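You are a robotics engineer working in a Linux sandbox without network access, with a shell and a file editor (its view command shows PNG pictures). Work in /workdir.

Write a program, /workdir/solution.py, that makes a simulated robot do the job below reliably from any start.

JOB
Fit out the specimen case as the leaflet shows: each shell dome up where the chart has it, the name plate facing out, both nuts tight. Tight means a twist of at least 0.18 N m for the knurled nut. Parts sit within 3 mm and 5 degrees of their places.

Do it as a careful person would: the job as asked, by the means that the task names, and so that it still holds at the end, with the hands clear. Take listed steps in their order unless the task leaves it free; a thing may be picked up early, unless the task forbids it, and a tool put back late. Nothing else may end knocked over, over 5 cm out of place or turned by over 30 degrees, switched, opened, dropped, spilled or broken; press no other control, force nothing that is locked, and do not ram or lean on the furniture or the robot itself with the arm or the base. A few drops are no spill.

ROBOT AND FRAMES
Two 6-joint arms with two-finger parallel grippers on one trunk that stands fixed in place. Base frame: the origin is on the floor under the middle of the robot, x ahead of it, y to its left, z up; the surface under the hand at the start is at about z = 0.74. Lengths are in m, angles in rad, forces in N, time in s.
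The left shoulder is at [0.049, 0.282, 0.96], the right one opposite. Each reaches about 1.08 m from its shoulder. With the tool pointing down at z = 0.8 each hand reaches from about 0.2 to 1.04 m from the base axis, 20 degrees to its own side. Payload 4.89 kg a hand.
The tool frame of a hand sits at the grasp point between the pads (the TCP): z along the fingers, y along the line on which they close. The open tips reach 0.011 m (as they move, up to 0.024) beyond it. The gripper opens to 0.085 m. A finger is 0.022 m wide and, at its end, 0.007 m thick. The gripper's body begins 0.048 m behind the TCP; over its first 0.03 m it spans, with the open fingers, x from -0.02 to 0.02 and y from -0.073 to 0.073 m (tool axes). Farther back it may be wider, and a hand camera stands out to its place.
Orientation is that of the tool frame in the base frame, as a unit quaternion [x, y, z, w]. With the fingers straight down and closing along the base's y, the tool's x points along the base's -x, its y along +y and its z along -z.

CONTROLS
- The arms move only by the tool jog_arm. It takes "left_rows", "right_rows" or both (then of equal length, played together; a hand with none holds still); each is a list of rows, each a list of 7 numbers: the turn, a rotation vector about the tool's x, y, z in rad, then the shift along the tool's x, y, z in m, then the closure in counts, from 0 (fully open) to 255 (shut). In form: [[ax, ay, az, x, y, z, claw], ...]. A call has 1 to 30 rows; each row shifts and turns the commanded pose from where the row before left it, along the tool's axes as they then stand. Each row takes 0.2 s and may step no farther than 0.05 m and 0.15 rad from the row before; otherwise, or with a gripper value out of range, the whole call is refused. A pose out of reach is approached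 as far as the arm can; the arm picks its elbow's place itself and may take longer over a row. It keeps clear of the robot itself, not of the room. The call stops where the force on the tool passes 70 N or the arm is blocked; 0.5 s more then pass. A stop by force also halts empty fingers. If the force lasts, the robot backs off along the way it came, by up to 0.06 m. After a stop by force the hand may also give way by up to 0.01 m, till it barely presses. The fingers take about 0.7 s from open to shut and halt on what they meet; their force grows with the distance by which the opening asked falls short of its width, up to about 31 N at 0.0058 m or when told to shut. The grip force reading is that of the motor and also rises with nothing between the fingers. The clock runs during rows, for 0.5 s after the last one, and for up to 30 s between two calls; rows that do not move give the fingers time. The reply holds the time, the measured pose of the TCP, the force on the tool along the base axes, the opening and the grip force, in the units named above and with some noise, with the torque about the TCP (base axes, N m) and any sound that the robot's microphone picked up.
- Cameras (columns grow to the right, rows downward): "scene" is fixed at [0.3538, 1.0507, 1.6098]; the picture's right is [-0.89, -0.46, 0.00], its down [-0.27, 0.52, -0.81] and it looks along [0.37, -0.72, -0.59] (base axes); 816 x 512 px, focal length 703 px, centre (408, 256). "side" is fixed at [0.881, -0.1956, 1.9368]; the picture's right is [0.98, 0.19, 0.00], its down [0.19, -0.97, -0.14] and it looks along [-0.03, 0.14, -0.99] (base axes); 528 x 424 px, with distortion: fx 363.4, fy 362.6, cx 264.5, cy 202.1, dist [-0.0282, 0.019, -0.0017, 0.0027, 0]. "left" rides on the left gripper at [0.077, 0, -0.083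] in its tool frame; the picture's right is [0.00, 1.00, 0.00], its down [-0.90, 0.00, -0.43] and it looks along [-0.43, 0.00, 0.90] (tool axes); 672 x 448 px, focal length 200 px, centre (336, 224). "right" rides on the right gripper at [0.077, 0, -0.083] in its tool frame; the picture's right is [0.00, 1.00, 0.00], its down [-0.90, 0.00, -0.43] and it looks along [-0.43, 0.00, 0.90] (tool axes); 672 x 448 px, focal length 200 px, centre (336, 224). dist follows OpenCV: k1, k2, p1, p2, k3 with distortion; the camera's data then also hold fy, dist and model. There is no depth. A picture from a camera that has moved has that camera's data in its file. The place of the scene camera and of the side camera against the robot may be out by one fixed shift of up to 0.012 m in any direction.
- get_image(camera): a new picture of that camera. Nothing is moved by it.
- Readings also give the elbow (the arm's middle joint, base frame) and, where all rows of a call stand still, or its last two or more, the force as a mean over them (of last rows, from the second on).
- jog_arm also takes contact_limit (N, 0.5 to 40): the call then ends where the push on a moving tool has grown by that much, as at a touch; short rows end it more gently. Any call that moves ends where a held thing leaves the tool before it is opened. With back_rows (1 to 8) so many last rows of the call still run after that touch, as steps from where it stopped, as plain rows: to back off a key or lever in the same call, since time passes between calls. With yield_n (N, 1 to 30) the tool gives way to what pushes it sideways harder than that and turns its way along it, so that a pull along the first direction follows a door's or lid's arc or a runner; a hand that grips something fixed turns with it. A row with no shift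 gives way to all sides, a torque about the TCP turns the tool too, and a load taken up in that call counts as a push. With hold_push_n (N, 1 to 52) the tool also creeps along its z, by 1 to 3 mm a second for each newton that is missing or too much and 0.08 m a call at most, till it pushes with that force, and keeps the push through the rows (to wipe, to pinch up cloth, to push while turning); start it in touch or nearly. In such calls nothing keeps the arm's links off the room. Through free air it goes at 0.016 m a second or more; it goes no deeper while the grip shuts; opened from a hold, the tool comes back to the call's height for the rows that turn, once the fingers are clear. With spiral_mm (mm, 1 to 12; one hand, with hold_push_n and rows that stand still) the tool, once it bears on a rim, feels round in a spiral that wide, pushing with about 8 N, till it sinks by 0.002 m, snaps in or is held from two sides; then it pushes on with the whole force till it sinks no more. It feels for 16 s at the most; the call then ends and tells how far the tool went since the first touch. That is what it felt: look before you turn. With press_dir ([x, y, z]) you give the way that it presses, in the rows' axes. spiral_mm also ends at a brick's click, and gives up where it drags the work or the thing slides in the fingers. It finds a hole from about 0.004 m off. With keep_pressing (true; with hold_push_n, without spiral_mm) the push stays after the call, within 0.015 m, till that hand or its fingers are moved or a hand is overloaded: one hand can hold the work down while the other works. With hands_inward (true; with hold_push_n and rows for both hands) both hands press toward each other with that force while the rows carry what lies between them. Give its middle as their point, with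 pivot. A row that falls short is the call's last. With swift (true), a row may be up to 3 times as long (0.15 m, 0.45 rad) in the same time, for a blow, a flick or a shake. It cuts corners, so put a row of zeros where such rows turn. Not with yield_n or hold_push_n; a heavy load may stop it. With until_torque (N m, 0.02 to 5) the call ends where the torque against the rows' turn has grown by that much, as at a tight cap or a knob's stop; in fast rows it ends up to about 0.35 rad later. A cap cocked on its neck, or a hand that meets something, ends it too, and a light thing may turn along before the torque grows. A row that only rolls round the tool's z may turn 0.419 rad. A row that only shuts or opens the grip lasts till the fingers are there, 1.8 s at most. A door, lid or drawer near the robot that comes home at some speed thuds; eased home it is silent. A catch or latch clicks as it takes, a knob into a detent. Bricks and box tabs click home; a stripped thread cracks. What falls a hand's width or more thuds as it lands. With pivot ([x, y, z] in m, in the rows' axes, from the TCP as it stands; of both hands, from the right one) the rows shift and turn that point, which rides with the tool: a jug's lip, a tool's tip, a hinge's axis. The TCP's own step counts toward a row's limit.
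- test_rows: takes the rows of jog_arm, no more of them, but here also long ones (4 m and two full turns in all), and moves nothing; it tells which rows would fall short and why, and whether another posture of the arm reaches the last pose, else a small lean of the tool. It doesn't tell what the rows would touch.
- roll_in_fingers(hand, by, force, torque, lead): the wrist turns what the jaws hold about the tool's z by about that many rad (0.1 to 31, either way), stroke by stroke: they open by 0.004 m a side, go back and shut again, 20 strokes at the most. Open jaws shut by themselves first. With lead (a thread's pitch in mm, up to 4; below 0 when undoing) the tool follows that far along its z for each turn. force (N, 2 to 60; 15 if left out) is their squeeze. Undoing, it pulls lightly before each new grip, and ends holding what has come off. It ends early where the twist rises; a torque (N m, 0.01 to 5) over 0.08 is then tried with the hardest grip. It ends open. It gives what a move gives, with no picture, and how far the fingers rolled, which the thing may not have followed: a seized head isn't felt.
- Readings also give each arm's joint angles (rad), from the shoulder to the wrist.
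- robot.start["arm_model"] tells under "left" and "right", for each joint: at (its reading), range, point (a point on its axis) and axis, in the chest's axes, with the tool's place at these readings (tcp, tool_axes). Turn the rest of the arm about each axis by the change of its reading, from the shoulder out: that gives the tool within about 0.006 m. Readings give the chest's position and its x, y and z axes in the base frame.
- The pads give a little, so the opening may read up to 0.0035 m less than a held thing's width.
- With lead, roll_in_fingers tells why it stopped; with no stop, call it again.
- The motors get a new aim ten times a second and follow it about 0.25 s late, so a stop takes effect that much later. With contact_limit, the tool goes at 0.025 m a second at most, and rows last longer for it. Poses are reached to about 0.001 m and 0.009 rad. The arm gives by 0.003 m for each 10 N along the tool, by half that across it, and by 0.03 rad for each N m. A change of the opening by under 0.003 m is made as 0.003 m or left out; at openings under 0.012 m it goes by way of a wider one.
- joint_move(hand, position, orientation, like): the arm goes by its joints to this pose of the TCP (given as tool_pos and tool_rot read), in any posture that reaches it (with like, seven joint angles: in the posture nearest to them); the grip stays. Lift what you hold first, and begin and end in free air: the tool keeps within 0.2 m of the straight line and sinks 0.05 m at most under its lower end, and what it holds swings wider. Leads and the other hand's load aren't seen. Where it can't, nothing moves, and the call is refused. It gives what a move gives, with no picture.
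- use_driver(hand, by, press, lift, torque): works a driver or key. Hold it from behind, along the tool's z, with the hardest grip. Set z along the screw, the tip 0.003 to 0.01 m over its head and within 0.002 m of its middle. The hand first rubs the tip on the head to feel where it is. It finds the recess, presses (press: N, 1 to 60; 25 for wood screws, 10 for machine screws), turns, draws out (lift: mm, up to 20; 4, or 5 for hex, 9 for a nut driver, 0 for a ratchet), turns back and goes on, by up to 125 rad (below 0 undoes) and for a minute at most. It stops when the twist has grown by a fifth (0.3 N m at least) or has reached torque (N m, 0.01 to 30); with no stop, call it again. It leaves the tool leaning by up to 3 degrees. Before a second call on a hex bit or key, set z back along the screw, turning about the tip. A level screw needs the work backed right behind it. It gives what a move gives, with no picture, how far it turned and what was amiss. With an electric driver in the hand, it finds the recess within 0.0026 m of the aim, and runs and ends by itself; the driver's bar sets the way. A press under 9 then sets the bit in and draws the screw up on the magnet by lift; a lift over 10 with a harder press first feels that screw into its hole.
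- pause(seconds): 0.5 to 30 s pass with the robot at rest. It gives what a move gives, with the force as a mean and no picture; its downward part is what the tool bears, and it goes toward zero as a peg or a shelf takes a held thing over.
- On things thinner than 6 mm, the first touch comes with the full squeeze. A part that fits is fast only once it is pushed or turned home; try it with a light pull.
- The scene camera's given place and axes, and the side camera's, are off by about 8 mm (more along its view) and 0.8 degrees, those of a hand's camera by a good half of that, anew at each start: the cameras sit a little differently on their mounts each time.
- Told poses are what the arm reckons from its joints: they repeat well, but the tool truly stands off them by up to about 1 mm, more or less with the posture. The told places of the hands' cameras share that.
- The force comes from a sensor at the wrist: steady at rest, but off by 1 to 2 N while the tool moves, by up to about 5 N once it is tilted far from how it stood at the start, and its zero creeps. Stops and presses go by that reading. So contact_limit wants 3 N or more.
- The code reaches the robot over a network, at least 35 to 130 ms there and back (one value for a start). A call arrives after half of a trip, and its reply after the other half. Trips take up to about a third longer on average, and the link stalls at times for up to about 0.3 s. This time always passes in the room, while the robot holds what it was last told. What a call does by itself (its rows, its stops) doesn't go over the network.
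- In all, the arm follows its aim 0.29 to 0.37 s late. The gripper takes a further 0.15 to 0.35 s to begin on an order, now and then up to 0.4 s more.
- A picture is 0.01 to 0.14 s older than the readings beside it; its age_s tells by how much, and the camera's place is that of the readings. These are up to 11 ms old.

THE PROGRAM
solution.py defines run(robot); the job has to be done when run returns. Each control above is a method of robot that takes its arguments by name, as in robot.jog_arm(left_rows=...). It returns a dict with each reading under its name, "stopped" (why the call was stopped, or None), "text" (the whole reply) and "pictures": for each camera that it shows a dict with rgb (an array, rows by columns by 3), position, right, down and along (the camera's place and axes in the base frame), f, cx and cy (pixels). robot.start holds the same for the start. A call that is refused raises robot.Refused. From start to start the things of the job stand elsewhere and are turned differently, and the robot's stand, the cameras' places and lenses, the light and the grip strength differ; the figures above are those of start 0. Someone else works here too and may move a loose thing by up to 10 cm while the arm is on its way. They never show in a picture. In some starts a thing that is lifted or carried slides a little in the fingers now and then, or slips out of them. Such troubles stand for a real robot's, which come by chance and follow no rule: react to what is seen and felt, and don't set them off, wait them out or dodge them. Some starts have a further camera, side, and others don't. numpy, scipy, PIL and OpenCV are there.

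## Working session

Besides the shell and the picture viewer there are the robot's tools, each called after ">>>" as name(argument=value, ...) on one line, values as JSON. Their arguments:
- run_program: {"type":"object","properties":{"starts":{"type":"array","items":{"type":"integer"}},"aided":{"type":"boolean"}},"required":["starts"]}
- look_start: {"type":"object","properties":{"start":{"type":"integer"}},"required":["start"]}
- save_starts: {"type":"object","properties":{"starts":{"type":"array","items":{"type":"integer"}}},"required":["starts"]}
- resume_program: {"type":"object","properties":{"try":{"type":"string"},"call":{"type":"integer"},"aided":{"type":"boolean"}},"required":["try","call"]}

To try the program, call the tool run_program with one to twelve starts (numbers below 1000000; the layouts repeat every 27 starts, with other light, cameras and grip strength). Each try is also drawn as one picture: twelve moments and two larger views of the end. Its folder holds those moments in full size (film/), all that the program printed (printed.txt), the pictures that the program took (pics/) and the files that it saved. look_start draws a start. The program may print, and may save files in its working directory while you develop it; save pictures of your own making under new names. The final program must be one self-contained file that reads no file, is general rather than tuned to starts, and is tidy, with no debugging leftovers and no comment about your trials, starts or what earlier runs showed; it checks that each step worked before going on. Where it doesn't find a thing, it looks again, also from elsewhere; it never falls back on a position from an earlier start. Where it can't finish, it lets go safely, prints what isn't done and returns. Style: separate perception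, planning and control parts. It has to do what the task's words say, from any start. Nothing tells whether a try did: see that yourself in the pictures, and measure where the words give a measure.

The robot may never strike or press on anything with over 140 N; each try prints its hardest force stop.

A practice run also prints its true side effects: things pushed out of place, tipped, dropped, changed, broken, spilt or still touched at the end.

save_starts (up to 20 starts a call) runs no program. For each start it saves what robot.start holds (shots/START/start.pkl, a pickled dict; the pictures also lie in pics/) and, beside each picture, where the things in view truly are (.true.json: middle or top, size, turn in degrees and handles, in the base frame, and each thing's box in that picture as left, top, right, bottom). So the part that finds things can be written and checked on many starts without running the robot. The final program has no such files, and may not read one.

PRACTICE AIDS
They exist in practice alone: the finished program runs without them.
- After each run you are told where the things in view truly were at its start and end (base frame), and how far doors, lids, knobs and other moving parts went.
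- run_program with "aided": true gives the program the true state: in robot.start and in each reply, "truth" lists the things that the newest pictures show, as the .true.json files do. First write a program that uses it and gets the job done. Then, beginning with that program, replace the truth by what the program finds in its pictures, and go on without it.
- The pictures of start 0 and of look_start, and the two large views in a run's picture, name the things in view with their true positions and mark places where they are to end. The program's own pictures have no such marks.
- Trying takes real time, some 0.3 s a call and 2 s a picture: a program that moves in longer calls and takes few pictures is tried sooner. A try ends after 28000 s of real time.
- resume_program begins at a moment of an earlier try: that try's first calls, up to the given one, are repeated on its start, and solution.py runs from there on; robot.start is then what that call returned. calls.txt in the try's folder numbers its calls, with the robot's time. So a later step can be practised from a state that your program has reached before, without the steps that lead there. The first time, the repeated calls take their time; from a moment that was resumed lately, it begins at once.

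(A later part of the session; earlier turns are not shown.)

```bash
cd /workdir/dev/src; cat a_base.py b_things.py
```

```text
"""Fits out the specimen case: dividers, shells, name plate, lid and nuts.

Parts of this file: geometry, the things of the job, perception, planning, control, the job.
Lengths are in metres and poses are 4 x 4 matrices in the base frame unless said otherwise.
"""
from dataclasses import dataclass, field

import cv2
import numpy as np
from scipy import ndimage
from scipy.optimize import linear_sum_assignment
from scipy.spatial.transform import Rotation

# ======================================================================================
# Geometry
# ======================================================================================

MM = 0.001
DEG = np.pi / 180
TABLE = 0.74
UP = np.array([0.0, 0.0, 1.0])


def turn(vector):
    return Rotation.from_rotvec(vector).as_matrix()


def turn_vector(rotation):
    return Rotation.from_matrix(rotation).as_rotvec()


def rigid(rotation=np.eye(3), position=(0, 0, 0)):
    pose = np.eye(4)
    pose[:3, :3], pose[:3, 3] = rotation, position
    return pose


def flat(x, y, yaw=0.0, z=0.0):
    """A level pose."""
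    return rigid(turn(yaw * UP), (x, y, z))


def nudge(step):
    """The pose of a small step: three shifts, then three turns."""
    return rigid(turn(step[3:]), step[:3])


def inverse(pose):
    return rigid(pose[:3, :3].T, -pose[:3, :3].T @ pose[:3, 3])


def apply(pose, points):
    return np.asarray(points) @ pose[:3, :3].T + pose[:3, 3]


def shifted(pose, shift):
    return rigid(pose[:3, :3], pose[:3, 3] + shift)


def raised(pose, height):
    return shifted(pose, height * UP)


def at_height(pose, z):
    return raised(pose, z - pose[2, 3])


def yaw_of(pose):
    return np.arctan2(pose[1, 0], pose[0, 0])


def wrap(angle, period=2 * np.pi):
    return (angle + period / 2) % period - period / 2


def distance(a, b):
    """The level distance between two poses."""
    return float(np.hypot(*(a[:2, 3] - b[:2, 3])))


# ======================================================================================
# The things of the job. Each has its frame in the middle of its underside, x along it.
# ======================================================================================


@dataclass
class Shape:
    """Sample points on the edges of a thing, and boxes that hide what is behind them."""
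    points: np.ndarray
    tangents: np.ndarray
    boxes: np.ndarray


def line(start, end, spacing=5.0):
    start, end = np.array(start, float), np.array(end, float)
    length = np.linalg.norm(end - start)
    count = max(2, round(length / spacing))
    share = (np.arange(count)[:, None] + 0.5) / count
    return start + share * (end - start), np.tile((end - start) / length, (count, 1))


def ring(centre, radius, count):
    angle = np.arange(count) * 2 * np.pi / count
    cos, sin = np.cos(angle), np.sin(angle)
    return np.array(centre) + radius * np.c_[cos, sin, 0 * cos], np.c_[-sin, cos, 0 * cos]


def shape_from_mm(edges, boxes=()):
    return Shape(np.vstack([e[0] for e in edges]) * MM, np.vstack([e[1] for e in edges]),
                 np.array(boxes, float).reshape(-1, 2, 3) * MM)


def case_shape():
    """The front, which bears the holder of the name plate, is at -y."""
    edges = []
    for s in (1, -1):
        edges += [line((-184, s * 79.5, 38), (184, s * 79.5, 38), 7),
                  line((s * 184, -79.5, 38), (s * 184, 79.5, 38), 6)]
        for z in (38, 8):
            edges += [line((x - 26, s * 68.5, z), (x + 26, s * 68.5, z), 8) for x in range(-130, 131, 65)]
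            edges += [line((s * 160, y - 28, z), (s * 160, y + 28, z), 7) for y in (-35, 35)]
        for x in SHORT_SLOTS_MM:
            edges.append(line((x - 2, s * 73, 38), (x + 2, s * 73, 38)))
            for side in (x - 3, x + 3):
                edges += [line((side, s * 69.5, 38), (side, s * 72, 38)),
                          line((side, s * 68.5, 35), (side, s * 68.5, 11), 8)]
        edges.append(line((s * 164.5, -2, 38), (s * 164.5, 2, 38)))
        for side in (-3, 3):
            edges += [line((s * 161, side, 38), (s * 163.5, side, 38)),
                      line((s * 160, side, 35), (s * 160, side, 11), 8)]
    walls = [((-184, 68.5, 0), (184, 79.5, 38)), ((-184, -79.5, 0), (184, -68.5, 38)),
             ((160, -79.5, 0), (184, 79.5, 38)), ((-184, -79.5, 0), (-160, 79.5, 38))]
    return shape_from_mm(edges, walls)


def lid_shape():
    edges = [ring((0, 0, 24.5), 11, 24)]
    for s in (1, -1):
        edges += [line((-181.5, s * y, 7.9), (181.5, s * y, 7.9), 8) for y in (67.5, 77.5)]
        edges += [line((x, s * 68.5, 7.9), (x, s * 76.5, 7.9), 2) for x in (-181.5, 181.5)]
        edges += [ring((s * 174, 0, 4.4), 7.8, 24), ring((s * 174, 0, 4.4), 3.5, 12)]
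    rails = [((-181.5, 67.5, 0), (181.5, 77.5, 7.9)), ((-181.5, -77.5, 0), (181.5, -67.5, 7.9))]
    return shape_from_mm(edges, rails)


def strip_shape(length, thickness, height, notches=()):
    """A divider or the name plate, standing on its edge; its top face is what is looked for."""
    half, side = length / 2, thickness / 2
    ends = [-half] + [x + d for x in notches for d in (-3, 3)] + [half]
    edges = [line((x, -side + 0.8, height), (x, side - 0.8, height), 0.6) for x in ends]
    edges += [line((x, -side + 0.8, 0), (x, side - 0.8, 0), 1.2) for x in (-half, half)]
    for start, end in zip(ends[::2], ends[1::2]):
        edges += [line((start + 1, y, height), (end - 1, y, height), 3) for y in (-side, side)]
    return shape_from_mm(edges, [((-half, -side, 0), (half, side, height))])


def nut_shape():
    return shape_from_mm([ring((0, 0, 14), 12, 32), ring((0, 0, 14), 3.25, 16)])


SHORT_SLOTS_MM = (-97.5, -32.5, 32.5, 97.5)
CASE, LID, NUT = case_shape(), lid_shape(), nut_shape()
LONG_DIVIDER = strip_shape(328, 5, 26, SHORT_SLOTS_MM)
SHORT_DIVIDER = strip_shape(145, 5, 26)
PLATE = strip_shape(60, 4, 28)

CASE_HALF = np.array([184, 79.5]) * MM
CASE_FLOOR, CASE_TOP, STUD_TOP = 8 * MM, 38 * MM, 54 * MM
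STUD_X = 174 * MM
DIVIDER_HEIGHT, PLATE_HEIGHT, NUT_HEIGHT = 26 * MM, 28 * MM, 14 * MM

# How the parts stand in their rack, whose x runs along the long divider. The plate's text faces its -y.
RACK_LONG = flat(0, 0, 0, 8 * MM)
RACK_SHORTS = [flat(x * MM, -106 * MM, -90 * DEG, 8 * MM) for x in (-6.5, 35.5, 77.5, 119.5)]
RACK_PLATE = flat(-70.5 * MM, -105 * MM, -90 * DEG, 8 * MM)

# Where the parts belong, in the frame of the case.
SEAT_LONG = flat(0, 0, 0, CASE_FLOOR)
SEAT_SHORTS = [flat(x * MM, 0, 90 * DEG, CASE_FLOOR) for x in SHORT_SLOTS_MM]
SEAT_PLATE = flat(0, -82 * MM, 0, 6 * MM)
SEAT_LID = flat(0, 0, 0, CASE_TOP)


@dataclass(frozen=True)
class Piece:
    """A small loose thing. Sizes in mm; the colour is lightness, redness and yellowness against the table."""
    name: str
    length: float
    width: float
    height: float
    colour: tuple
    arms: int = 0

    @property
    def oblong(self):
        return self.length > 1.2 * self.width

    @property
    def bulk(self):
        return solid(-self.length / 2, self.length / 2, -self.width / 2, self.width / 2, self.height)

    def outline(self, scale=1.0, count=60):
        angle = np.arange(count) * 2 * np.pi / count
        swell = 0.82 + 0.20 * np.cos(self.arms * angle) if self.arms else 1.0
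        return np.c_[self.length * np.cos(angle) * swell, self.width * np.sin(angle) * swell] * scale * MM / 2


SHELLS = {shell.name: shell for shell in (
    Piece("fan scallop", 36, 36, 12, (0.2, 0.25, -0.09)),
    Piece("young paua", 48, 34, 14, (-0.55, -1.3, -0.92)),
    Piece("rock mussel", 50, 24, 14, (-0.82, -0.27, -0.84)),
    Piece("ribbed cockle", 33, 33, 16, (0.36, -0.05, -0.06)),
    Piece("sea urchin", 36, 36, 21, (-0.33, -0.27, 0.1)),
    Piece("spotted cowrie", 40, 27, 19, (-0.7, 0.21, 0.38)),
    Piece("turban snail", 32, 32, 24, (-1.25, -0.06, -0.02)),
    Piece("violet snail", 31, 31, 21, (-0.42, 0.27, -0.64)),
    Piece("cushion star", 42, 42, 12, (-0.38, 0.42, 0.8), arms=5),
    Piece("wedge clam", 44, 30, 14, (0.0, -0.02, 0.62)))}

NUTS = [Piece(f"{which} nut", 24, 24, 14, (-0.3, 0.35, 1.2)) for which in ("first", "second")]

# The chart, as seen from the front of the case: back row, then front row.
CHART = (("fan scallop", "young paua", "rock mussel", "ribbed cockle", "sea urchin"),
         ("spotted cowrie", "turban snail", "violet snail", "cushion star", "wedge clam"))


def cell_seat(name):
    """Where a shell belongs in the case. As in the leaflet, only the mussel lies along the case."""
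    row = 0 if name in CHART[0] else 1
    across = SHELLS[name].oblong and name != "rock mussel"
    return flat((CHART[row].index(name) - 2) * 65 * MM, (35.5 - 71 * row) * MM, 90 * DEG * across, CASE_FLOOR)


def solid(x0, x1, y0, y1, height):
    """A plain block, in mm: the room that a thing takes up."""
    return Shape(np.zeros((0, 3)), np.zeros((0, 3)), np.array([[(x0, y0, 0), (x1, y1, height)]]) * MM)


CASE_BULK = solid(-184, 184, -86, 86, 38)
LID_BULK = solid(-182, 182, -78, 78, 25)
RACK_BULK = solid(-100, 150, -180, 25, 12)
```

```bash
cd /workdir/dev/src; cat c_see.py
```

```text
# ======================================================================================
# Perception
# ======================================================================================

CAMERA_AXES = np.array([[0, 1, 0], [-0.9026, 0, -0.4304], [-0.4304, 0, 0.9026]]).T
CAMERA_MOUNT = rigid(Rotation.from_matrix(CAMERA_AXES).as_matrix(), (0.0769, 0, -0.0832))

FINGER_HALF_WIDTH = 11 * MM

# Standard deviations that tell a fit what may change: three shifts, then three turns.
ON_TABLE = np.array([0.02, 0.02, 0, 0, 0, 0.1])
ROUND_ON_TABLE = np.array([0.02, 0.02, 0, 0, 0, 0])
MOUNT_ERROR = np.array([0.005, 0.005, 0.005, 0.012, 0.012, 0.012])


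def tip_reach(gap):
    """How far the fingertips stand beyond the TCP at an opening."""
    return np.interp(gap / MM, (0, 18, 28, 45, 65, 85), (23.7, 24.1, 23.3, 21.7, 17.4, 10.5)) * MM


class Camera:
    """A hand camera: its pose in the tool frame, which calibration corrects."""

    def __init__(self):
        self.mount = CAMERA_MOUNT.copy()


class View:
    """One picture of a hand camera, with the pose of the tool that took it."""

    def __init__(self, picture, camera, tcp, gap):
        axes = Rotation.from_matrix(np.array([picture[k] for k in ("right", "down", "along")]).T)
        self.tool = rigid(axes.as_matrix() @ CAMERA_MOUNT[:3, :3].T, tcp)
        self.camera = camera
        self.rgb = np.asarray(picture["rgb"], np.float32)
        self.focal, self.centre = picture["f"], np.array([picture["cx"], picture["cy"]])
        self.clear = self._clear_of_gripper(gap)

    @property
    def pose(self):
        return self.tool @ self.camera.mount

    def project(self, points, pose=None):
        local = apply(inverse(self.pose if pose is None else pose), points)
        return local[..., :2] / np.maximum(local[..., 2:], 1e-3) * self.focal + self.centre

    def sees(self, pixels):
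        size = np.array(self.clear.shape[::-1]) - 1
        column, row = np.moveaxis(np.clip(np.round(pixels), 0, size).astype(int), -1, 0)
        return self.clear[row, column]

    def sample(self, pixels, image=None):
        pixels = np.clip(pixels, -9, 9999).astype(np.float32)
        return cv2.remap(self.rgb if image is None else image, pixels[..., 0], pixels[..., 1],
                         cv2.INTER_CUBIC, borderMode=cv2.BORDER_REPLICATE)

    def _clear_of_gripper(self, gap):
        """The pixels that show the room: the gripper is what is black and joins the lower border."""
        dark = cv2.blur(self.rgb.max(axis=2), (3, 3)) < 48
        tip_row = self.project((FINGER_HALF_WIDTH, 0, tip_reach(gap)), self.camera.mount)[1]
        dark[:int(tip_row)] = False
        labels, _ = ndimage.label(ndimage.binary_opening(dark, np.ones((3, 3))))
        hidden = np.isin(labels, labels[-3][labels[-3] > 0]).astype(np.uint8)
        for side in (1, -1):
            corners = [(x, side * (gap / 2 + y), tip_reach(gap) - z)
                       for x in (-0.0115, 0.0115) for y in (-0.001, 0.009) for z in (0, 0.045)]
            outline = cv2.convexHull(self.project(corners, self.camera.mount).astype(np.int32))
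            cv2.fillConvexPoly(hidden, outline, 1)
        clear = cv2.dilate(hidden, np.ones((9, 9))) == 0
        clear[:4], clear[-4:], clear[:, :4], clear[:, -4:] = False, False, False, False
        return clear

    def table_colour(self):
        """The commonest colour on the table, as logarithms."""
        grid = Grid((0.62, -0.62), (1.02, 0.62), 8 * MM)
        pixels = self.project(grid.points(TABLE))
        colours = np.log(np.maximum(self.sample(pixels)[self.sees(pixels)], 0) + 8)
        colour = np.median(colours, axis=0)
        for _ in range(3):
            tint = colours - colour
            off = np.ptp(tint, axis=1) + 0.3 * abs(tint.mean(axis=1))
            colour = np.median(colours[off <= np.quantile(off, 0.4)], axis=0)
        return colour


class Grid:
    """A level raster: rows run along y and columns along x."""

    def __init__(self, low, high, step):
        self.low, self.step = np.array(low, float), step
        self.xs, self.ys = (np.arange(a, b, step) for a, b in zip(low, high))

    @classmethod
    def around(cls, pose, half, step):
        return cls(pose[:2, 3] - half, pose[:2, 3] + half + step / 2, step)

    def points(self, z):
        x, y = np.meshgrid(self.xs, self.ys)
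        return np.dstack([x, y, np.full_like(x, z)])

    def place(self, row, column):
        return self.low + self.step * np.array([column, row])


def top_down(view, grid, z):
    """The picture laid on a level plane: colours as logarithms against the table's, and where it is valid."""
    pixels = view.project(grid.points(z))
    colours = np.log(np.maximum(view.sample(pixels), 0) + 8) - view.table_colour()
    return colours.astype(np.float32), view.sees(pixels)


def redness(colours):
    return colours[..., 0] - colours[..., 1]


def yellowness(colours):
    return (colours[..., 0] + colours[..., 1]) / 2 - colours[..., 2]


def edge_field(colours, valid):
    """Edges as complex numbers: twice their direction as the angle, and a strength that saturates."""
    smooth = cv2.GaussianBlur(colours, (0, 0), 0.7)
    slope = cv2.Sobel(smooth, -1, 1, 0) + 1j * cv2.Sobel(smooth, -1, 0, 1)
    doubled = -(slope ** 2).sum(axis=2)
    return doubled / (abs(doubled) + 0.25) * ndimage.binary_erosion(valid, iterations=2)


# ---- Finding things roughly: a pattern of edges and colour is slid over the top-down picture.


@dataclass
class Pattern:
    height: float
    edges: list
    tint: object
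    tinted: list
    plain: list


def box_points(x0, x1, y0, y1):
    x, y = np.meshgrid(np.arange(x0, x1 + 0.1, 2.0), np.arange(y0, y1 + 0.1, 2.0))
    return np.c_[x.ravel(), y.ravel()] * MM


def top_edges(shape, pose, height):
    points = apply(pose, shape.points)
    on_top = (abs(points[:, 2] - height) < 4 * MM) & (abs(shape.tangents[:, 2]) < 0.5)
    return np.c_[points[on_top, :2], (shape.tangents @ pose[:3, :3].T)[on_top, :2]]


CASE_PATTERN = Pattern(
    CASE_TOP, [top_edges(CASE, np.eye(4), CASE_TOP)], redness,
    [box_points(-182, 182, y, y + 8) for y in (-78, 70)] + [box_points(x, x + 20, -70, 70) for x in (-182, 162)],
    [box_points(-120, 120, -30, 30)])
LID_PATTERN = Pattern(
    8 * MM, [top_edges(LID, np.eye(4), 8 * MM)], redness,
    [box_points(-180, 180, y, y + 6) for y in (-75.5, 69.5)],
    [box_points(-180, 180, y, y + 4) for y in (-88, -61, 57, 84)]
    + [box_points(x, x + 20, y, y + 6) for x in (-206, 186) for y in (-75.5, 69.5)])
RACK_PATTERN = Pattern(
    34 * MM, [top_edges(LONG_DIVIDER, RACK_LONG, 34 * MM)]
    + [top_edges(SHORT_DIVIDER, pose, 34 * MM) for pose in RACK_SHORTS], yellowness,
    [box_points(-160, 160, -2, 2), box_points(-70, 110, -150, -20)],
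    [box_points(-170, -130, -170, -50), box_points(-100, 130, -240, -205)])


def stamp(points, weights, yaw, step):
    """Weighted points, turned by the yaw, as a kernel."""
    cells = points @ turn(yaw * UP)[:2, :2].T / step
    half = int(abs(cells).max()) + 3
    kernel = np.zeros((2 * half + 1, 2 * half + 1), np.float32)
    column, row = (np.round(cells).astype(int) + half).T
    np.add.at(kernel, (row, column), weights)
    return cv2.GaussianBlur(kernel, (0, 0), 0.8)


def slide_pattern(pattern, views, grid, yaws, blank=(), ground=TABLE):
    """The pose in which the pattern matches best, and how well (about 1 for a clear match)."""
    edges, tint, count = 0, 0, 1e-6
    for view in views:
        colours, valid = top_down(view, grid, ground + pattern.height)
        points = grid.points(ground + pattern.height).reshape(-1, 3)
        valid &= ~hidden_behind(points, view.pose[:3, 3], blank, -3 * MM).reshape(valid.shape)
        edges = edges + edge_field(colours, valid)
        tint = tint + np.clip(pattern.tint(colours) / 0.3, 0, 1) * valid
        count = count + valid
    layers = [(layer / count).astype(np.float32) for layer in (edges.real, edges.imag, tint)]
    outline, tinted, plain = (np.vstack(part) for part in (pattern.edges, pattern.tinted, pattern.plain))
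    patches = np.vstack([tinted, plain])
    signs = np.r_[np.full(len(tinted), 1 / len(tinted)), np.full(len(plain), -1 / len(plain))]
    best = (-np.inf, None)
    for yaw in yaws:
        doubled = 2 * (np.arctan2(outline[:, 3], outline[:, 2]) + yaw)
        kernels = [stamp(outline[:, :2], part(doubled) / len(outline), yaw, grid.step) for part in (np.cos, np.sin)]
        kernels.append(stamp(patches, 0.5 * signs, yaw, grid.step))
        score = sum(cv2.filter2D(layer, -1, kernel, borderType=cv2.BORDER_CONSTANT)
                    for layer, kernel in zip(layers, kernels))
        cell = np.unravel_index(score.argmax(), score.shape)
        if score[cell] > best[0]:
            best = (float(score[cell]), flat(*grid.place(*cell), yaw, ground))
    return best[1], best[0]


def find_pattern(pattern, views, yaw, blank=()):
    """Searches the whole table for a thing that is turned by about that yaw."""
    table = Grid((0.5, -0.8), (1.15, 0.6), 4 * MM)
    pose, _ = slide_pattern(pattern, views, table, yaw + np.arange(-36, 37, 2) * DEG, blank)
    near = Grid.around(pose, 0.27, 1.5 * MM)
    return slide_pattern(pattern, views, near, yaw_of(pose) + np.arange(-2, 2.1, 0.5) * DEG, blank)


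# ---- Finding things exactly: their edges are fitted to the edges in the pictures.


@dataclass(eq=False)
class Body:
    """A shape at a pose; `freedom` holds how far a fit may move it, in its own frame."""
    shape: Shape
    pose: np.ndarray
    freedom: np.ndarray = field(default_factory=lambda: np.zeros(6))
    support: float = 0.0
    seen: int = 0


def hidden_behind(points, eye, bodies, inset=0.4 * MM):
    hidden = np.zeros(len(points), bool)
    for body in bodies:
        local = apply(inverse(body.pose), points)
        ray = apply(inverse(body.pose), eye) - local + 1e-12
        for low, high in body.shape.boxes:
            first, second = (low + inset - local) / ray, (high - inset - local) / ray
            enter, leave = np.minimum(first, second).max(axis=1), np.maximum(first, second).min(axis=1)
            hidden |= (enter < leave) & (leave > 0) & (enter < 1)
    return hidden


def measure_edges(view, body, bodies, reach):
    """For each visible edge point: its index, the edge found across it, the normal and a weight."""
    points = apply(body.pose, body.shape.points)
    pixels = view.project(points)
    along = view.project(points + body.shape.tangents @ body.pose[:3, :3].T * 1e-4) - pixels
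    along /= np.linalg.norm(along, axis=1, keepdims=True) + 1e-12
    index = np.flatnonzero(view.sees(pixels) & ~hidden_behind(points, view.pose[:3, 3], bodies))
    if not len(index):
        return index, np.zeros((0, 2)), np.zeros((0, 2)), np.zeros(0)
    pixels, along = pixels[index], along[index]
    normal = np.c_[-along[:, 1], along[:, 0]]
    offsets = np.arange(-reach - 1, reach + 1.01, 0.25)
    profile = sum(view.sample(pixels[:, None] + offsets[:, None] * normal[:, None] + k * along[:, None])
                  for k in (-1, 0, 1)) / 3
    change = profile[:, 6:] - profile[:, :-6]
    strength, offsets = np.linalg.norm(change, axis=2), offsets[4:-4]
    before, middle, after = strength[:, :-2], strength[:, 1:-1], strength[:, 2:]
    merit = np.sqrt(middle) * (middle >= before) * (middle > after) * np.exp(-0.5 * (offsets / reach) ** 2)
    pick = (np.arange(len(index)), merit.argmax(axis=1))
    before, middle, after = before[pick], middle[pick], after[pick]
    offset = offsets[pick[1]] + 0.125 * (before - after) / np.minimum(before - 2 * middle + after, -1e-6)
    weight = np.clip(middle / 50, 0, 1) * (middle > 8) * (merit[pick] > 0)
    brighter = np.where(change[:, 1:-1][pick].sum(axis=1) > 0, 1, -1)
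    return index, pixels + np.clip(offset, -reach, reach)[:, None] * normal, normal * brighter[:, None], weight


def solve_robustly(misfit, weights, size, scale):
    """Gauss-Newton with a Cauchy loss; the unknowns are scaled so that each has a prior of 0 +- 1."""
    unknowns = np.zeros(size)
    for _ in range(2):
        errors = misfit(unknowns)
        slopes = np.column_stack([(misfit(unknowns + 1e-3 * unit) - errors) / 1e-3 for unit in np.eye(size)])
        step = np.zeros(size)
        for _ in range(8):
            trust = weights / (1 + ((errors + slopes @ step) / scale) ** 2) / 0.5 ** 2
            step = -np.linalg.solve(slopes.T * trust @ slopes + np.eye(size), slopes.T * trust @ errors + unknowns)
        unknowns = unknowns + step
    return unknowns


def fit(bodies, views, reaches=(4, 2.5, 1.5, 1.5), remount=False):
    """Moves the free bodies (and, with remount, the views' camera) until their edges match the pictures."""
    free = [body for body in bodies if body.freedom.any()]
    scales = np.concatenate([body.freedom for body in free] + [MOUNT_ERROR * remount, [0.2]])
    used = np.flatnonzero(scales)

    def unpack(unknowns):
        steps = np.zeros(len(scales))
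        steps[used] = unknowns * scales[used]
        poses = [body.pose @ nudge(steps[6 * k:6 * k + 6]) for k, body in enumerate(free)]
        return poses, nudge(steps[-7:-1]), steps[-1]

    for reach in reaches:
        found = [(k, view, *measure_edges(view, body, bodies, reach)) for k, body in enumerate(free) for view in views]

        def misfits(unknowns):
            poses, correction, bloom = unpack(unknowns)
            return [((view.project(apply(poses[k], free[k].shape.points[index]), view.pose @ correction) - edge)
                     * normal).sum(axis=1) + bloom for k, view, index, edge, normal, _ in found]

        weights = np.concatenate([entry[-1] for entry in found])
        unknowns = solve_robustly(lambda u: np.concatenate(misfits(u)), weights, len(used), reach / 4)
        errors = misfits(unknowns)
        poses, correction, _ = unpack(unknowns)
        for k, body in enumerate(free):
            matched = np.concatenate([(abs(error) < 0.7) & (entry[-1] > 0)
                                      for error, entry in zip(errors, found) if entry[0] == k])
            body.pose, body.seen, body.support = poses[k], len(matched), matched.sum() / max(len(matched), 1)
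        if remount:
            views[0].camera.mount = views[0].camera.mount @ correction


def end_shift(view, strip, start, limit):
    """How far along its length a strip lies from its pose, by where its top face, lit or shaded, should start."""
    top, step = strip.shape.boxes[0, 1, 2], 0.1 * MM
    along = np.arange(-limit - 30 * step, limit + 60 * step, step)
    points = np.stack([np.c_[start + along, np.full((len(along), 2), (y, top))] for y in (-MM, 0, MM)])
    colours = view.sample(view.project(apply(strip.pose, points))).mean(axis=0)
    for k in range(len(along) - 60, 30, -1):
        face, near = colours[k + 25:k + 55].mean(axis=0), colours[k - 10:k + 25]
        shade = np.clip(near @ face / (face @ face), 0.8, 1.1)
        foreign = np.linalg.norm(near - shade[:, None] * face, axis=1)
        if foreign[10] > 0.08 * np.linalg.norm(face):
            return along[k - 10 + np.flatnonzero(foreign > foreign.max() / 2)[-1]]
    return None


def case_in_one_view(view, rough):
    """The case as a camera that is not calibrated shows it, or None."""
    near, yaws = Grid.around(rough, 0.25, 2 * MM), yaw_of(rough) + np.arange(-3, 3.1, 1) * DEG
    best = None
    for lift in (0, -5, 5, -10, 10):
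        pose, _ = slide_pattern(CASE_PATTERN, [view], near, yaws, ground=TABLE + lift * MM)
        case = Body(CASE, pose, np.array([0.01, 0.01, 0.005, 0.015, 0.015, 0.03]))
        fit([case], [view], (5, 4, 3, 2, 1.5))
        if distance(case.pose, rough) < 0.05 and case.support > (best.support if best else 0.65):
            best = case
        if best and best.support > 0.85:
            break
    return best


def calibrate(views, rough):
    """Corrects the views' camera against the case, whose rough pose is given. Returns the fitted case."""
    camera, case, targets = views[0].camera, Body(CASE, rough, ON_TABLE), {}

    def misfit(unknowns):
        pose, mount = rough @ nudge(unknowns[:6] * ON_TABLE), CAMERA_MOUNT @ nudge(unknowns[6:] * MOUNT_ERROR)
        return np.concatenate([(view.project(apply(pose, points), view.tool @ mount) - pixels).ravel()
                               for view, (points, pixels) in targets.items()])

    for view in views + views:
        alone = view not in targets and case_in_one_view(view, case.pose)
        if alone:
            pixels = view.project(apply(alone.pose, CASE.points))
            targets[view] = CASE.points[view.sees(pixels)], pixels[view.sees(pixels)]
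            unknowns = solve_robustly(misfit, 0.01, 12, 3.0)
            case.pose = rough @ nudge(unknowns[:6] * ON_TABLE)
            camera.mount = CAMERA_MOUNT @ nudge(unknowns[6:] * MOUNT_ERROR)
    if len(targets) >= 3:
        fit([case], views, (3, 2, 1.5, 1.5), remount=True)
    return case
```

```bash
cd /workdir/dev/src; cat d_shells.py e_plan.py
```

```text
# ---- Shells and nuts.


def appearance(colours):
    return np.stack([colours.mean(axis=-1), redness(colours), yellowness(colours)], axis=-1)


def disc(inner, outer, step):
    half = int(outer / step)
    radius = np.hypot(*np.mgrid[-half:half + 1, -half:half + 1]) * step
    kernel = ((radius >= inner) & (radius <= outer)).astype(np.float32)
    return kernel / kernel.sum()


def mean_over(image, kernel):
    return cv2.filter2D(image.astype(np.float32), -1, kernel, borderType=cv2.BORDER_CONSTANT)


def colour_match(looks, shell):
    """Near 1 where the colour is the shell's, allowing for shade and for paler or deeper tints."""
    colour = np.array(shell.colour)
    spread = np.array([0.16, 0.04, 0.04]) + np.array([0.2, 0.2, 0.2]) * abs(colour) + 0.08 * np.hypot(*colour[1:])
    return np.exp(-0.25 * (((looks - colour) / spread) ** 2).sum(axis=-1))


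def bare_table(looks):
    return (abs(looks[..., 0] + 0.1) < 0.35) & (abs(looks[..., 1]) < 0.06) & (abs(looks[..., 2] - 0.02) < 0.09)


def find_shells(views, shells, blank):
    """Rough places and scores of the shells that lie on the table, by name."""
    grid = Grid((0.56, -0.7), (1.12, 0.7), 2 * MM)
    core, halo = disc(0, 10 * MM, grid.step), disc(28 * MM, 35 * MM, grid.step)
    points = grid.points(TABLE + 8 * MM)
    scores, count = np.zeros((len(shells), *points.shape[:2])), 0.4
    for view in views:
        colours, valid = top_down(view, grid, TABLE + 8 * MM)
        valid &= ~hidden_behind(points.reshape(-1, 3), view.pose[:3, 3], blank, -3 * MM).reshape(valid.shape)
        looks = appearance(np.log(mean_over(np.exp(colours), core).clip(1e-3)))
        alone = mean_over(bare_table(appearance(cv2.blur(colours, (3, 3)))) & valid, halo)
        alone /= np.maximum(mean_over(valid, halo), 0.4)
        weight = (mean_over(valid, core) > 0.95) * np.minimum(1, 0.3 / np.linalg.norm(points - view.pose[:3, 3], axis=2))
        scores += [weight * alone * ndimage.maximum_filter(colour_match(looks, shell), 3) for shell in shells]
        count = count + weight
    scores = ndimage.gaussian_filter(scores / count, (0, 2, 2))
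    best = scores.max(axis=0)
    cells = np.argwhere((best == ndimage.maximum_filter(best, 25)) & (best > 0.08))
    table = ndimage.maximum_filter(scores, (1, 7, 7))[:, cells[:, 0], cells[:, 1]]
    return {shells[k].name: (flat(*grid.place(*cells[j]), 0, TABLE), table[k, j])
            for k, j in zip(*linear_sum_assignment(-table)) if table[k, j] > 0.08}


def shell_pattern(shell):
    colour = np.array(shell.colour) * (0.5, 1, 1)

    def tint(colours):
        looks = appearance(cv2.GaussianBlur(colours, (0, 0), 1.0)) * (0.5, 1, 1)
        along = looks @ colour / (colour @ colour)
        across = np.linalg.norm(looks - along[..., None] * colour, axis=-1) / np.linalg.norm(colour)
        return 0.5 * (along - 0.7 * across)

    outline = shell.outline()
    tangents = np.roll(outline, -1, axis=0) - np.roll(outline, 1, axis=0)
    return Pattern(0.3 * shell.height * MM, [np.c_[outline, tangents]], tint,
                   [shell.outline(scale, 120) for scale in (0.6, 0.7, 0.8, 0.87, 0.94)],
                   [shell.outline(scale, 120) for scale in (1.06, 1.13, 1.2)])


def locate_piece(view, piece, rough, radius):
    """The pose of a piece that lies within that radius of the rough one, and the score of the match."""
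    pattern, ground = NUT_PATTERN if piece in NUTS else shell_pattern(piece), rough[2, 3]
    period = 360 / piece.arms if piece.arms else 180 if piece.oblong else 1
    grid = Grid.around(rough, radius + 32 * MM, 1.2 * MM)
    pose, _ = slide_pattern(pattern, [view], grid, np.arange(0, period, 8) * DEG, ground=ground)
    yaws = yaw_of(pose) + np.arange(-6, 6.1, 1.5) * DEG if period > 1 else [0]
    return slide_pattern(pattern, [view], Grid.around(pose, 36 * MM, 0.5 * MM), yaws, ground=ground)


NUT_PATTERN = Pattern(
    NUT_HEIGHT, [top_edges(NUT, np.eye(4), NUT_HEIGHT)], yellowness,
    [ring((0, 0, 0), radius * MM, 40)[0][:, :2] for radius in (6, 8, 10, 12)],
    [ring((0, 0, 0), radius * MM, 60)[0][:, :2] for radius in (22, 26)])


def find_nuts(views, blank):
    """Rough places of what looks like a nut on the table, the likeliest first."""
    grid, blank, places = Grid((0.58, -0.85), (1.08, 0.45), 1.5 * MM), list(blank), []
    for _ in range(4):
        pose, score = slide_pattern(NUT_PATTERN, views, grid, [0], blank)
        if score < 0.5:
            break
        places.append(pose)
        blank.append(Body(NUTS[0].bulk, pose))
    return places


def holder_shows(views, case_pose):
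    """Whether the foot of the brass holder lies before the wall at -y of that pose."""
    holder = np.array([(x, -84, 3) for x in range(-24, 25, 2)]) * MM
    beside = np.array([(s * x, -84, 3) for x in range(50, 76, 2) for s in (1, -1)]) * MM
    votes = []
    for view in views:
        eye = apply(inverse(case_pose), view.pose[:3, 3])
        pixels = [view.project(apply(case_pose, points)) for points in (holder, beside)]
        if eye[1] < -0.085 and min(view.sees(p).mean() for p in pixels) > 0.9:
            tints = [np.median(yellowness(np.log(np.maximum(view.sample(p[None]), 0) + 8))) for p in pixels]
            votes.append(tints[0] - tints[1])
    return bool(votes) and np.median(votes) > 0.25


# ======================================================================================
# Planning
# ======================================================================================

SIDES = {"left": 1, "right": -1}
TOOL_DOWN = np.diag([-1.0, 1.0, -1.0])
OPEN = 0.085
CLEAR_Z = TABLE + 0.09
CARRY_Z = TABLE + STUD_TOP + 0.01
CAMERA_BACK = CAMERA_MOUNT[0, 3]


def tool_pose(x, y, z, yaw=0.0, lean=0.0):
    """Fingers down. At yaw 0 they close along y and the camera is on the robot's side; a lean points them ahead."""
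    return rigid(turn(yaw * UP) @ turn((0, -lean, 0)) @ TOOL_DOWN, (x, y, z))


def tool_yaw(pose):
    return np.arctan2(-pose[0, 1], pose[1, 1])


def shoulder(side):
    return np.array([0.06, 0.42 * SIDES[side], 0.96])


def within_reach(side, pose):
    """Whether the upper arm and the forearm together span the way to the wrist, and the wrist can roll so far."""
    wrist = pose[:3, 3] - 0.242 * pose[:3, 2] - shoulder(side)
    bearing = np.arctan2(wrist[1], wrist[0]) + SIDES[side] * np.arcsin(0.134 / max(np.hypot(*wrist[:2]), 0.14))
    outward, sideways = turn(bearing * UP).T[:2]
    offset = np.cross(pose[:3, 2], sideways)
    span = wrist - 0.1 * offset / np.linalg.norm(offset)
    return np.hypot(span @ outward, span[2]) < 0.804 and abs(tool_yaw(pose) - bearing) < 165 * DEG


def pulled_in(side, pose):
    """The pose, moved toward the shoulder as far as reach demands."""
    inward = np.r_[shoulder(side)[:2] - pose[:2, 3], 0]
    for share in np.arange(0, 0.5, 0.002):
        if within_reach(side, shifted(pose, share * inward)):
            return shifted(pose, share * inward)
    return pose


def look_pose(side, place, height, yaw=0.0, lean=0.0):
    """The camera about that high over the place."""
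    x, y = place[:2, 3] + CAMERA_BACK * np.array([np.cos(yaw), np.sin(yaw)])
    return pulled_in(side, tool_pose(x, y, TABLE + height + CAMERA_MOUNT[2, 3], yaw, lean))


def grip_at(x, y, z, yaw, lean, gap):
    """The tool in a thing's frame, with the lowest edge of its fingertips at that height."""
    tips = tool_pose(x, y, z + FINGER_HALF_WIDTH * abs(np.sin(lean)), yaw, lean)
    return shifted(tips, -tip_reach(gap) * tips[:3, 2])


def squared(pose, yaw=-90 * DEG):
    """The pose of a thing that looks the same from both ends, taken the way round that is nearer to the yaw."""
    return pose if abs(wrap(yaw_of(pose) - yaw)) <= 90 * DEG else pose @ flat(0, 0, np.pi)


def first_in_reach(side, grips, poses, lift=0.02):
    """The first grip with which the hand reaches the thing in all these poses, and a little above them."""
    for grip in grips:
        if all(within_reach(side, raised(pose @ grip, height)) for pose in poses for height in (0, lift)):
            return grip
    return None


LEANS = np.arange(0, 36, 3) * DEG


def knob_grips():
    """For a squared lid."""
    return [grip_at(0, 0, 7 * MM, 90 * DEG, lean, 22 * MM) for lean in LEANS]


def wall_grips():
    """For the near wall of a squared case, left of its middle."""
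    return [grip_at(x * MM, -74 * MM, 22 * MM, 0, lean, 11 * MM) for lean in LEANS for x in (-52, -72)]


def lid_parking(case_start, case_now):
    """A place for the lid behind the case, on the ground that the case has left free."""
    start, now = squared(case_start), squared(case_now)
    corners = np.array([(x, -0.078, 0) for x in (-0.182, 0.182)])
    for share in np.arange(0.5, 1.001, 0.02):
        place = flat(*((1 - share) * now[:2, 3] + share * start[:2, 3]),
                     (1 - share) * yaw_of(now) + share * yaw_of(start), TABLE)
        if apply(inverse(now) @ place, corners)[:, 1].min() > 0.1:
            break
    return place


def clearance(points, bodies):
    """The level distance of each point from the nearest of the bodies."""
    least = np.full(len(points), np.inf)
    for body in bodies:
        local, (low, high) = apply(inverse(body.pose), points)[:, :2], body.shape.boxes[0, :, :2]
        least = np.minimum(least, np.linalg.norm(local - np.clip(local, low, high), axis=1))
    return least


def reaches_upright(side, place):
    return all(within_reach(side, tool_pose(*place[:2, 3], TABLE + z)) for z in (0.02, 0.1))


def bearing_of(side, place):
    x, y = place[:2, 3] - shoulder(side)[:2]
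    return np.arctan2(y, x)


def least_lean(side, place):
    """How far the hand must lean to reach the place."""
    for lean in np.arange(0, 43, 3) * DEG:
        pose = flat(*place[:2, 3], 0, TABLE) @ grip_at(0.008 * (lean > 0), 0, 0, bearing_of(side, place), lean, 0.04)
        if reaches_upright(side, place) or lean and all(within_reach(side, raised(pose, z)) for z in (0, 0.04)):
            return lean
    return np.inf


DIAGONAL = 41 * DEG


def closing_yaws(piece):
    """The tool's yaws against a piece with which the fingers hold it firmly."""
    if piece.arms:
        return np.pi / 2 + np.arange(piece.arms) * np.pi / piece.arms
    return np.arange(0, 1 if piece.oblong else 180, 15) * DEG


def release_height(shell):
    """Where the open fingers would be too wide for the cell, only their thin ends go into it."""
    return DIVIDER_HEIGHT - 5.5 * MM if shell.oblong and shell.width > 31 else 0.0


def piece_grip(side, piece, pose, obstacles, yaws=None):
    """The tool's pose for taking a piece with the fingertips on the ground, and the width between the fingers."""
    lean = least_lean(side, pose)
    if lean:
        yaws = bearing_of(side, pose) + np.array([0, -15, 15]) * DEG
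    elif yaws is None:
        yaws = yaw_of(pose) + closing_yaws(piece)
    outline = apply(pose, np.c_[piece.outline(), np.zeros(60)])
    options = []
    for yaw in wrap(yaws, np.pi):
        frame = flat(*pose[:2, 3], yaw, pose[2, 3])
        low, high = np.quantile(apply(inverse(frame), outline)[:, 1], (0, 1))
        grip = frame @ grip_at(0.005 * (lean > 0), (low + high) / 2, 0, 0, lean, high - low)
        fingers = [(x, y, 0) for x in (-0.011, 0.011) for y in (low - 0.02, high + 0.02)]
        room = min(clearance(apply(frame, fingers), obstacles).min(), 0.01)
        options.append((room - 0.001 * abs(yaw) - (not within_reach(side, raised(grip, 0.04))), grip, high - low))
    return max(options, key=lambda option: option[0])[1:]


def tool_for(place, in_hand, yaw):
    """The tool, turned to that yaw or its opposite, such that what it holds is at the place."""
    pose = rigid(turn(wrap(yaw, np.pi) * UP) @ TOOL_DOWN)
    return shifted(pose, place[:3, 3] - (pose @ in_hand)[:3, 3])


def free_spot(sides, near, obstacles):
    """A clear place on the table that these hands reach upright."""
    points = Grid((0.66, -0.6), (0.9, 0.55), 0.01).points(TABLE).reshape(-1, 3)
    merit = np.minimum(clearance(points, obstacles), 0.06) - 0.03 * np.linalg.norm(points - near[:3, 3], axis=1)
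    for point in points[np.argsort(-merit)]:
        if all(reaches_upright(side, rigid(position=point + (0.02, 0, 0))) for side in sides):
            return rigid(position=point)
    return None


def spiral(pose, radius, sink):
    """A way that rubs round the pose in widening turns, sinks meanwhile, and ends in the middle."""
    shares = np.sqrt(np.arange(1, 41) / 40)
    turns = [(radius * k * np.cos(6 * np.pi * k), radius * k * np.sin(6 * np.pi * k), -sink * k * k) for k in shares]
    return [shifted(pose, shift) for shift in turns] + [raised(pose, -sink)]


def between(start, end, share):
    """A pose on the way; the yaw goes the plain way, never round the back."""
    yaws = tool_yaw(start), tool_yaw(end)
    first, last = (turn(-yaw * UP) @ pose[:3, :3] for yaw, pose in zip(yaws, (start, end)))
    rotation = turn((yaws[0] + share * (yaws[1] - yaws[0])) * UP) @ first @ turn(share * turn_vector(first.T @ last))
    return rigid(rotation, start[:3, 3] + share * (end[:3, 3] - start[:3, 3]))


def way_through(poses, step):
    """The poses, with more between them, so that no step is longer than the rows of a jog may be."""
    way = [poses[0]]
    for start, end in zip(poses, poses[1:]):
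        angle = abs(tool_yaw(end) - tool_yaw(start)) + np.arccos(np.clip(start[:3, 2] @ end[:3, 2], -1, 1))
        count = int(max(np.linalg.norm(end[:3, 3] - start[:3, 3]) / step, angle / min(0.14, 4 * step))) + 1
        way += [between(start, end, (k + 1) / count) for k in range(count)]
    return way


def over_the_top(side, start, end, z=CLEAR_Z):
    """Up, across above all that stands on the table, and down to the end."""
    rise = [pulled_in(side, at_height(start, max(z, start[2, 3])))]
    if start[2, 3] < z and distance(start, rise[0]) > 0:
        rise.insert(0, pulled_in(side, raised(start, 0.02)))
    return rise + [pulled_in(side, at_height(end, max(z, end[2, 3]))), end]


def levelled(pose):
    return flat(pose[0, 3], pose[1, 3], yaw_of(pose), pose[2, 3])
```

```bash
cd /workdir/dev/src; cat f_ctl.py z_debug.py
```

```text
# ======================================================================================
# Control
# ======================================================================================


class Trouble(Exception):
    """A step didn't work."""


class Hand:
    """One arm with its gripper and camera. Jogs are relative, so the commanded pose is tracked in `aim`."""

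    DEAD_BAND = np.array([0.0007] * 3 + [0.006] * 3)

    def __init__(self, robot, side):
        self.robot, self.side, self.camera = robot, side, Camera()
        self.random = np.random.default_rng(0)
        self._read(robot.start)
        self.aim, self.opening = self.pose, self.gap

    def _read(self, reply):
        rotation = Rotation.from_quat(reply[f"{self.side}_tool_rot"]).as_matrix()
        self.pose = rigid(rotation, reply[f"{self.side}_tool_pos"])
        self.gap = reply[f"{self.side}_finger_gap"]
        self.force = np.array(reply[f"{self.side}_ft_force"])

    def offset_from(self, pose):
        """The measured pose less the given one: three shifts and three turns, in the base's axes."""
        return np.r_[self.pose[:3, 3] - pose[:3, 3], turn_vector(self.pose[:3, :3] @ pose[:3, :3].T)]

    def _mend_aim(self, offset):
        self.aim = rigid(turn(offset[3:]) @ self.aim[:3, :3], self.aim[:3, 3] + offset[:3])

    def _jog(self, way, **options):
        """Plays a way that begins at the aim. Returns why it was stopped, or None."""
        claw = int(np.clip(round((0.0853 - self.opening) / 0.000333), 0, 255))
        steps = [inverse(start) @ end for start, end in zip(way, way[1:])]
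        rows = [[*map(float, turn_vector(step[:3, :3])), *map(float, step[:3, 3]), claw] for step in steps]
        reply = self.robot.jog_arm(**{f"{self.side}_rows": rows}, **options)
        self._read(reply)
        self.aim = way[-1]
        if reply["stopped"]:
            passed = way_through(way, 0.0005)
            self.aim = min(passed, key=lambda pose: np.linalg.norm(self.offset_from(pose) * (1, 1, 1, .1, .1, .1)))
        offset = self.offset_from(self.aim)
        self._mend_aim(offset - np.clip(offset, -self.DEAD_BAND, self.DEAD_BAND))
        return reply["stopped"]

    def move(self, *poses, step=0.04, **options):
        """Goes through the poses in straight lines. Returns why it was stopped, or None."""
        way = way_through([self.aim, *poses], step)[1:]
        for first in range(0, len(way), 28):
            stopped = self._jog([self.aim] + way[first:first + 28], **options)
            if stopped:
                return stopped
        return None

    def go(self, *poses, step=0.04):
        """A move through free air, which nothing should stop."""
        stopped = self.move(*poses, step=step)
        if stopped:
            raise Trouble(f"the {self.side} hand was stopped: {stopped}")

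    def travel(self, pose, z=CLEAR_Z, step=0.04):
        self.go(*over_the_top(self.side, self.aim, pose, z), step=step)

    def carry(self, pose, in_hand, step=0.02):
        """Travels with the underside of what it holds above all that stands on the table."""
        self.travel(pose, CARRY_Z - (pose @ in_hand)[2, 3] + pose[2, 3], step)
        self.check_hold()

    def touch(self, pose, limit=4.0, step=0.0025):
        """Feels its way toward the pose. Returns how far short of it the hand ended."""
        stopped = self.move(pose, step=step, contact_limit=limit)
        return float(np.linalg.norm(self.offset_from(pose)[:3])) if stopped else 0.0

    def settle(self, pose, shift=0.3 * MM, angle=0.005):
        """Comes closer to the pose than the arm's smallest step, by approaching anew in each way that reads off."""
        outward = np.r_[pose[:2, 3] - shoulder(self.side)[:2], 0]
        outward /= np.linalg.norm(outward)
        ways = np.array([[*outward, 0, 0, 0], [*np.cross(UP, outward), 0, 0, 0], [0, 0, 0, *UP]])
        self.go(pose)
        for attempt in range(24):
            errors = ways @ self.offset_from(pose)
            off = abs(errors) > np.array([shift, shift, angle]) * (1 + attempt / 24)
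            if not off.any():
                return
            self._mend_aim(0.3 * (errors * off) @ ways)
            detour = self.random.uniform(1, 1.3, 3) * (-0.005, self.random.choice((-0.005, 0.005)), 0.05)
            detour = (detour * off * (1, 1, self.random.choice((-1, 1)))) @ ways
            aside = rigid(turn(detour[3:]) @ pose[:3, :3], pose[:3, 3] + detour[:3])
            self.go(aside, aside, pose)

    def set_opening(self, opening):
        self.opening = opening
        self._jog([self.aim, self.aim])

    @property
    def holding(self):
        return self.opening == 0 and self.gap > 1.5 * MM

    def grasp(self, width, slack):
        self.set_opening(0)
        if not self.holding or abs(self.gap - width) > slack:
            raise Trouble(f"the {self.side} hand missed its grip")

    def check_hold(self):
        if not self.holding:
            raise Trouble(f"the {self.side} hand lost what it held")

    def screw(self, angle, lead, torque):
        """Turns what the jaws hold, stroke by stroke. Returns the robot's report."""
        reply = self.robot.roll_in_fingers(hand=self.side, by=angle, lead=lead, torque=torque)
        self._read(reply)
        self.aim, self.opening = self.pose, self.gap
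        return reply

    def look(self):
        picture = self.robot.get_image(camera=self.side)["pictures"][self.side]
        return View(picture, self.camera, self.pose[:3, 3], self.gap)


import pickle,os,traceback
def ps(p): return '(%.1f %.1f %.1f yaw %.2f)'%(*(p[:3,3]*1000),yaw_of(p)/DEG)
def ms(c):
    d=inverse(CAMERA_MOUNT)@c.mount;return np.round(np.r_[d[:3,3],turn_vector(d[:3,:3])]*1000,1)
class Spy:
    def __init__(s,r): s.r=r;s.start=r.start;s.Refused=r.Refused;s.n=CALL0;s.log=open('log.txt','w')
    def __getattr__(s,name):
        def f(**kw):
            o=getattr(s.r,name)(**kw);s.n+=1
            side='left' if 'left_rows' in kw or kw.get('hand')=='left' else 'right'
            if name not in('get_image','test_rows'):
                print(s.n,name,side,len(kw.get(side+'_rows',[])),{k:v for k,v in kw.items() if 'rows' not in k},'t',o['time'],o[side+'_tool_pos'],o[side+'_tool_rot'],'F',o[side+'_ft_force'],'M',o[side+'_moment'],'gap',o[side+'_finger_gap'],o[side+'_finger_force'],o['stopped'],'|',' '.join(l for l in o['text'].split('\n') if not l.startswith(('left_','right_','chest','time'))),file=s.log,flush=True)
            else: print(s.n,name,kw.get('camera'),file=s.log,flush=True)
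            return o
        return f
_print=print
def print(*a,**k):
    if 'file' not in k and SPY: _print('   #',*a,file=SPY[0].log,flush=True)
    _print(*a,**k)
SPY=[]
_look=Hand.look
def _look2(self):
    v=_look(self);v.n=SPY[0].n
    pickle.dump(dict(rgb=v.rgb.astype(np.uint8),tool=v.tool,mount=v.camera.mount,gap=self.gap,side=self.side),open('v%04d.pkl'%v.n,'wb'));return v
Hand.look=_look2
def dump(o):
    if isinstance(o,Body): return ('Body',[k for k,v in globals().items() if v is o.shape][0],o.pose,o.freedom)
    if isinstance(o,Hand): return ('Hand',o.aim,o.opening,o.camera.mount)
    if isinstance(o,list): return ('list',[dump(x) for x in o])
    if isinstance(o,dict): return ('dict',{getattr(k,'name',k):dump(x) for k,x in o.items()})
    return ('raw',o)
def undump(d,old=None):
    if d[0]=='Body': return Body(globals()[d[1]],d[2],d[3])
    if d[0]=='Hand': old.aim,old.opening,old.camera.mount=d[1:];return old
    if d[0]=='list': return [undump(x) for x in d[1]]
    if d[0]=='dict': return {{**SHELLS,**{n.name:n for n in NUTS}}.get(k,k):undump(x) for k,x in d[1].items()}
    return d[1]
def run(robot):
    SPY.clear();SPY.append(Spy(robot));job=Job(SPY[0])
    if STATE:
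        import base64
        for k,d in pickle.loads(base64.b64decode(STATE)).items(): setattr(job,k,undump(d,getattr(job,k,None)))
    try:
        for st in STAGES:
            getattr(job,st)() if st.isidentifier() else exec(st,dict(globals(),job=job,R=job.right,L=job.left))
            if st.isidentifier():
                pickle.dump((SPY[0].n,{k:dump(v) for k,v in vars(job).items() if k!='robot'}),open('state_%s.pkl'%st,'wb'))
                print('DONE',st,'call',SPY[0].n,'case',ps(job.case.pose))
    except Exception: print(traceback.format_exc())
```

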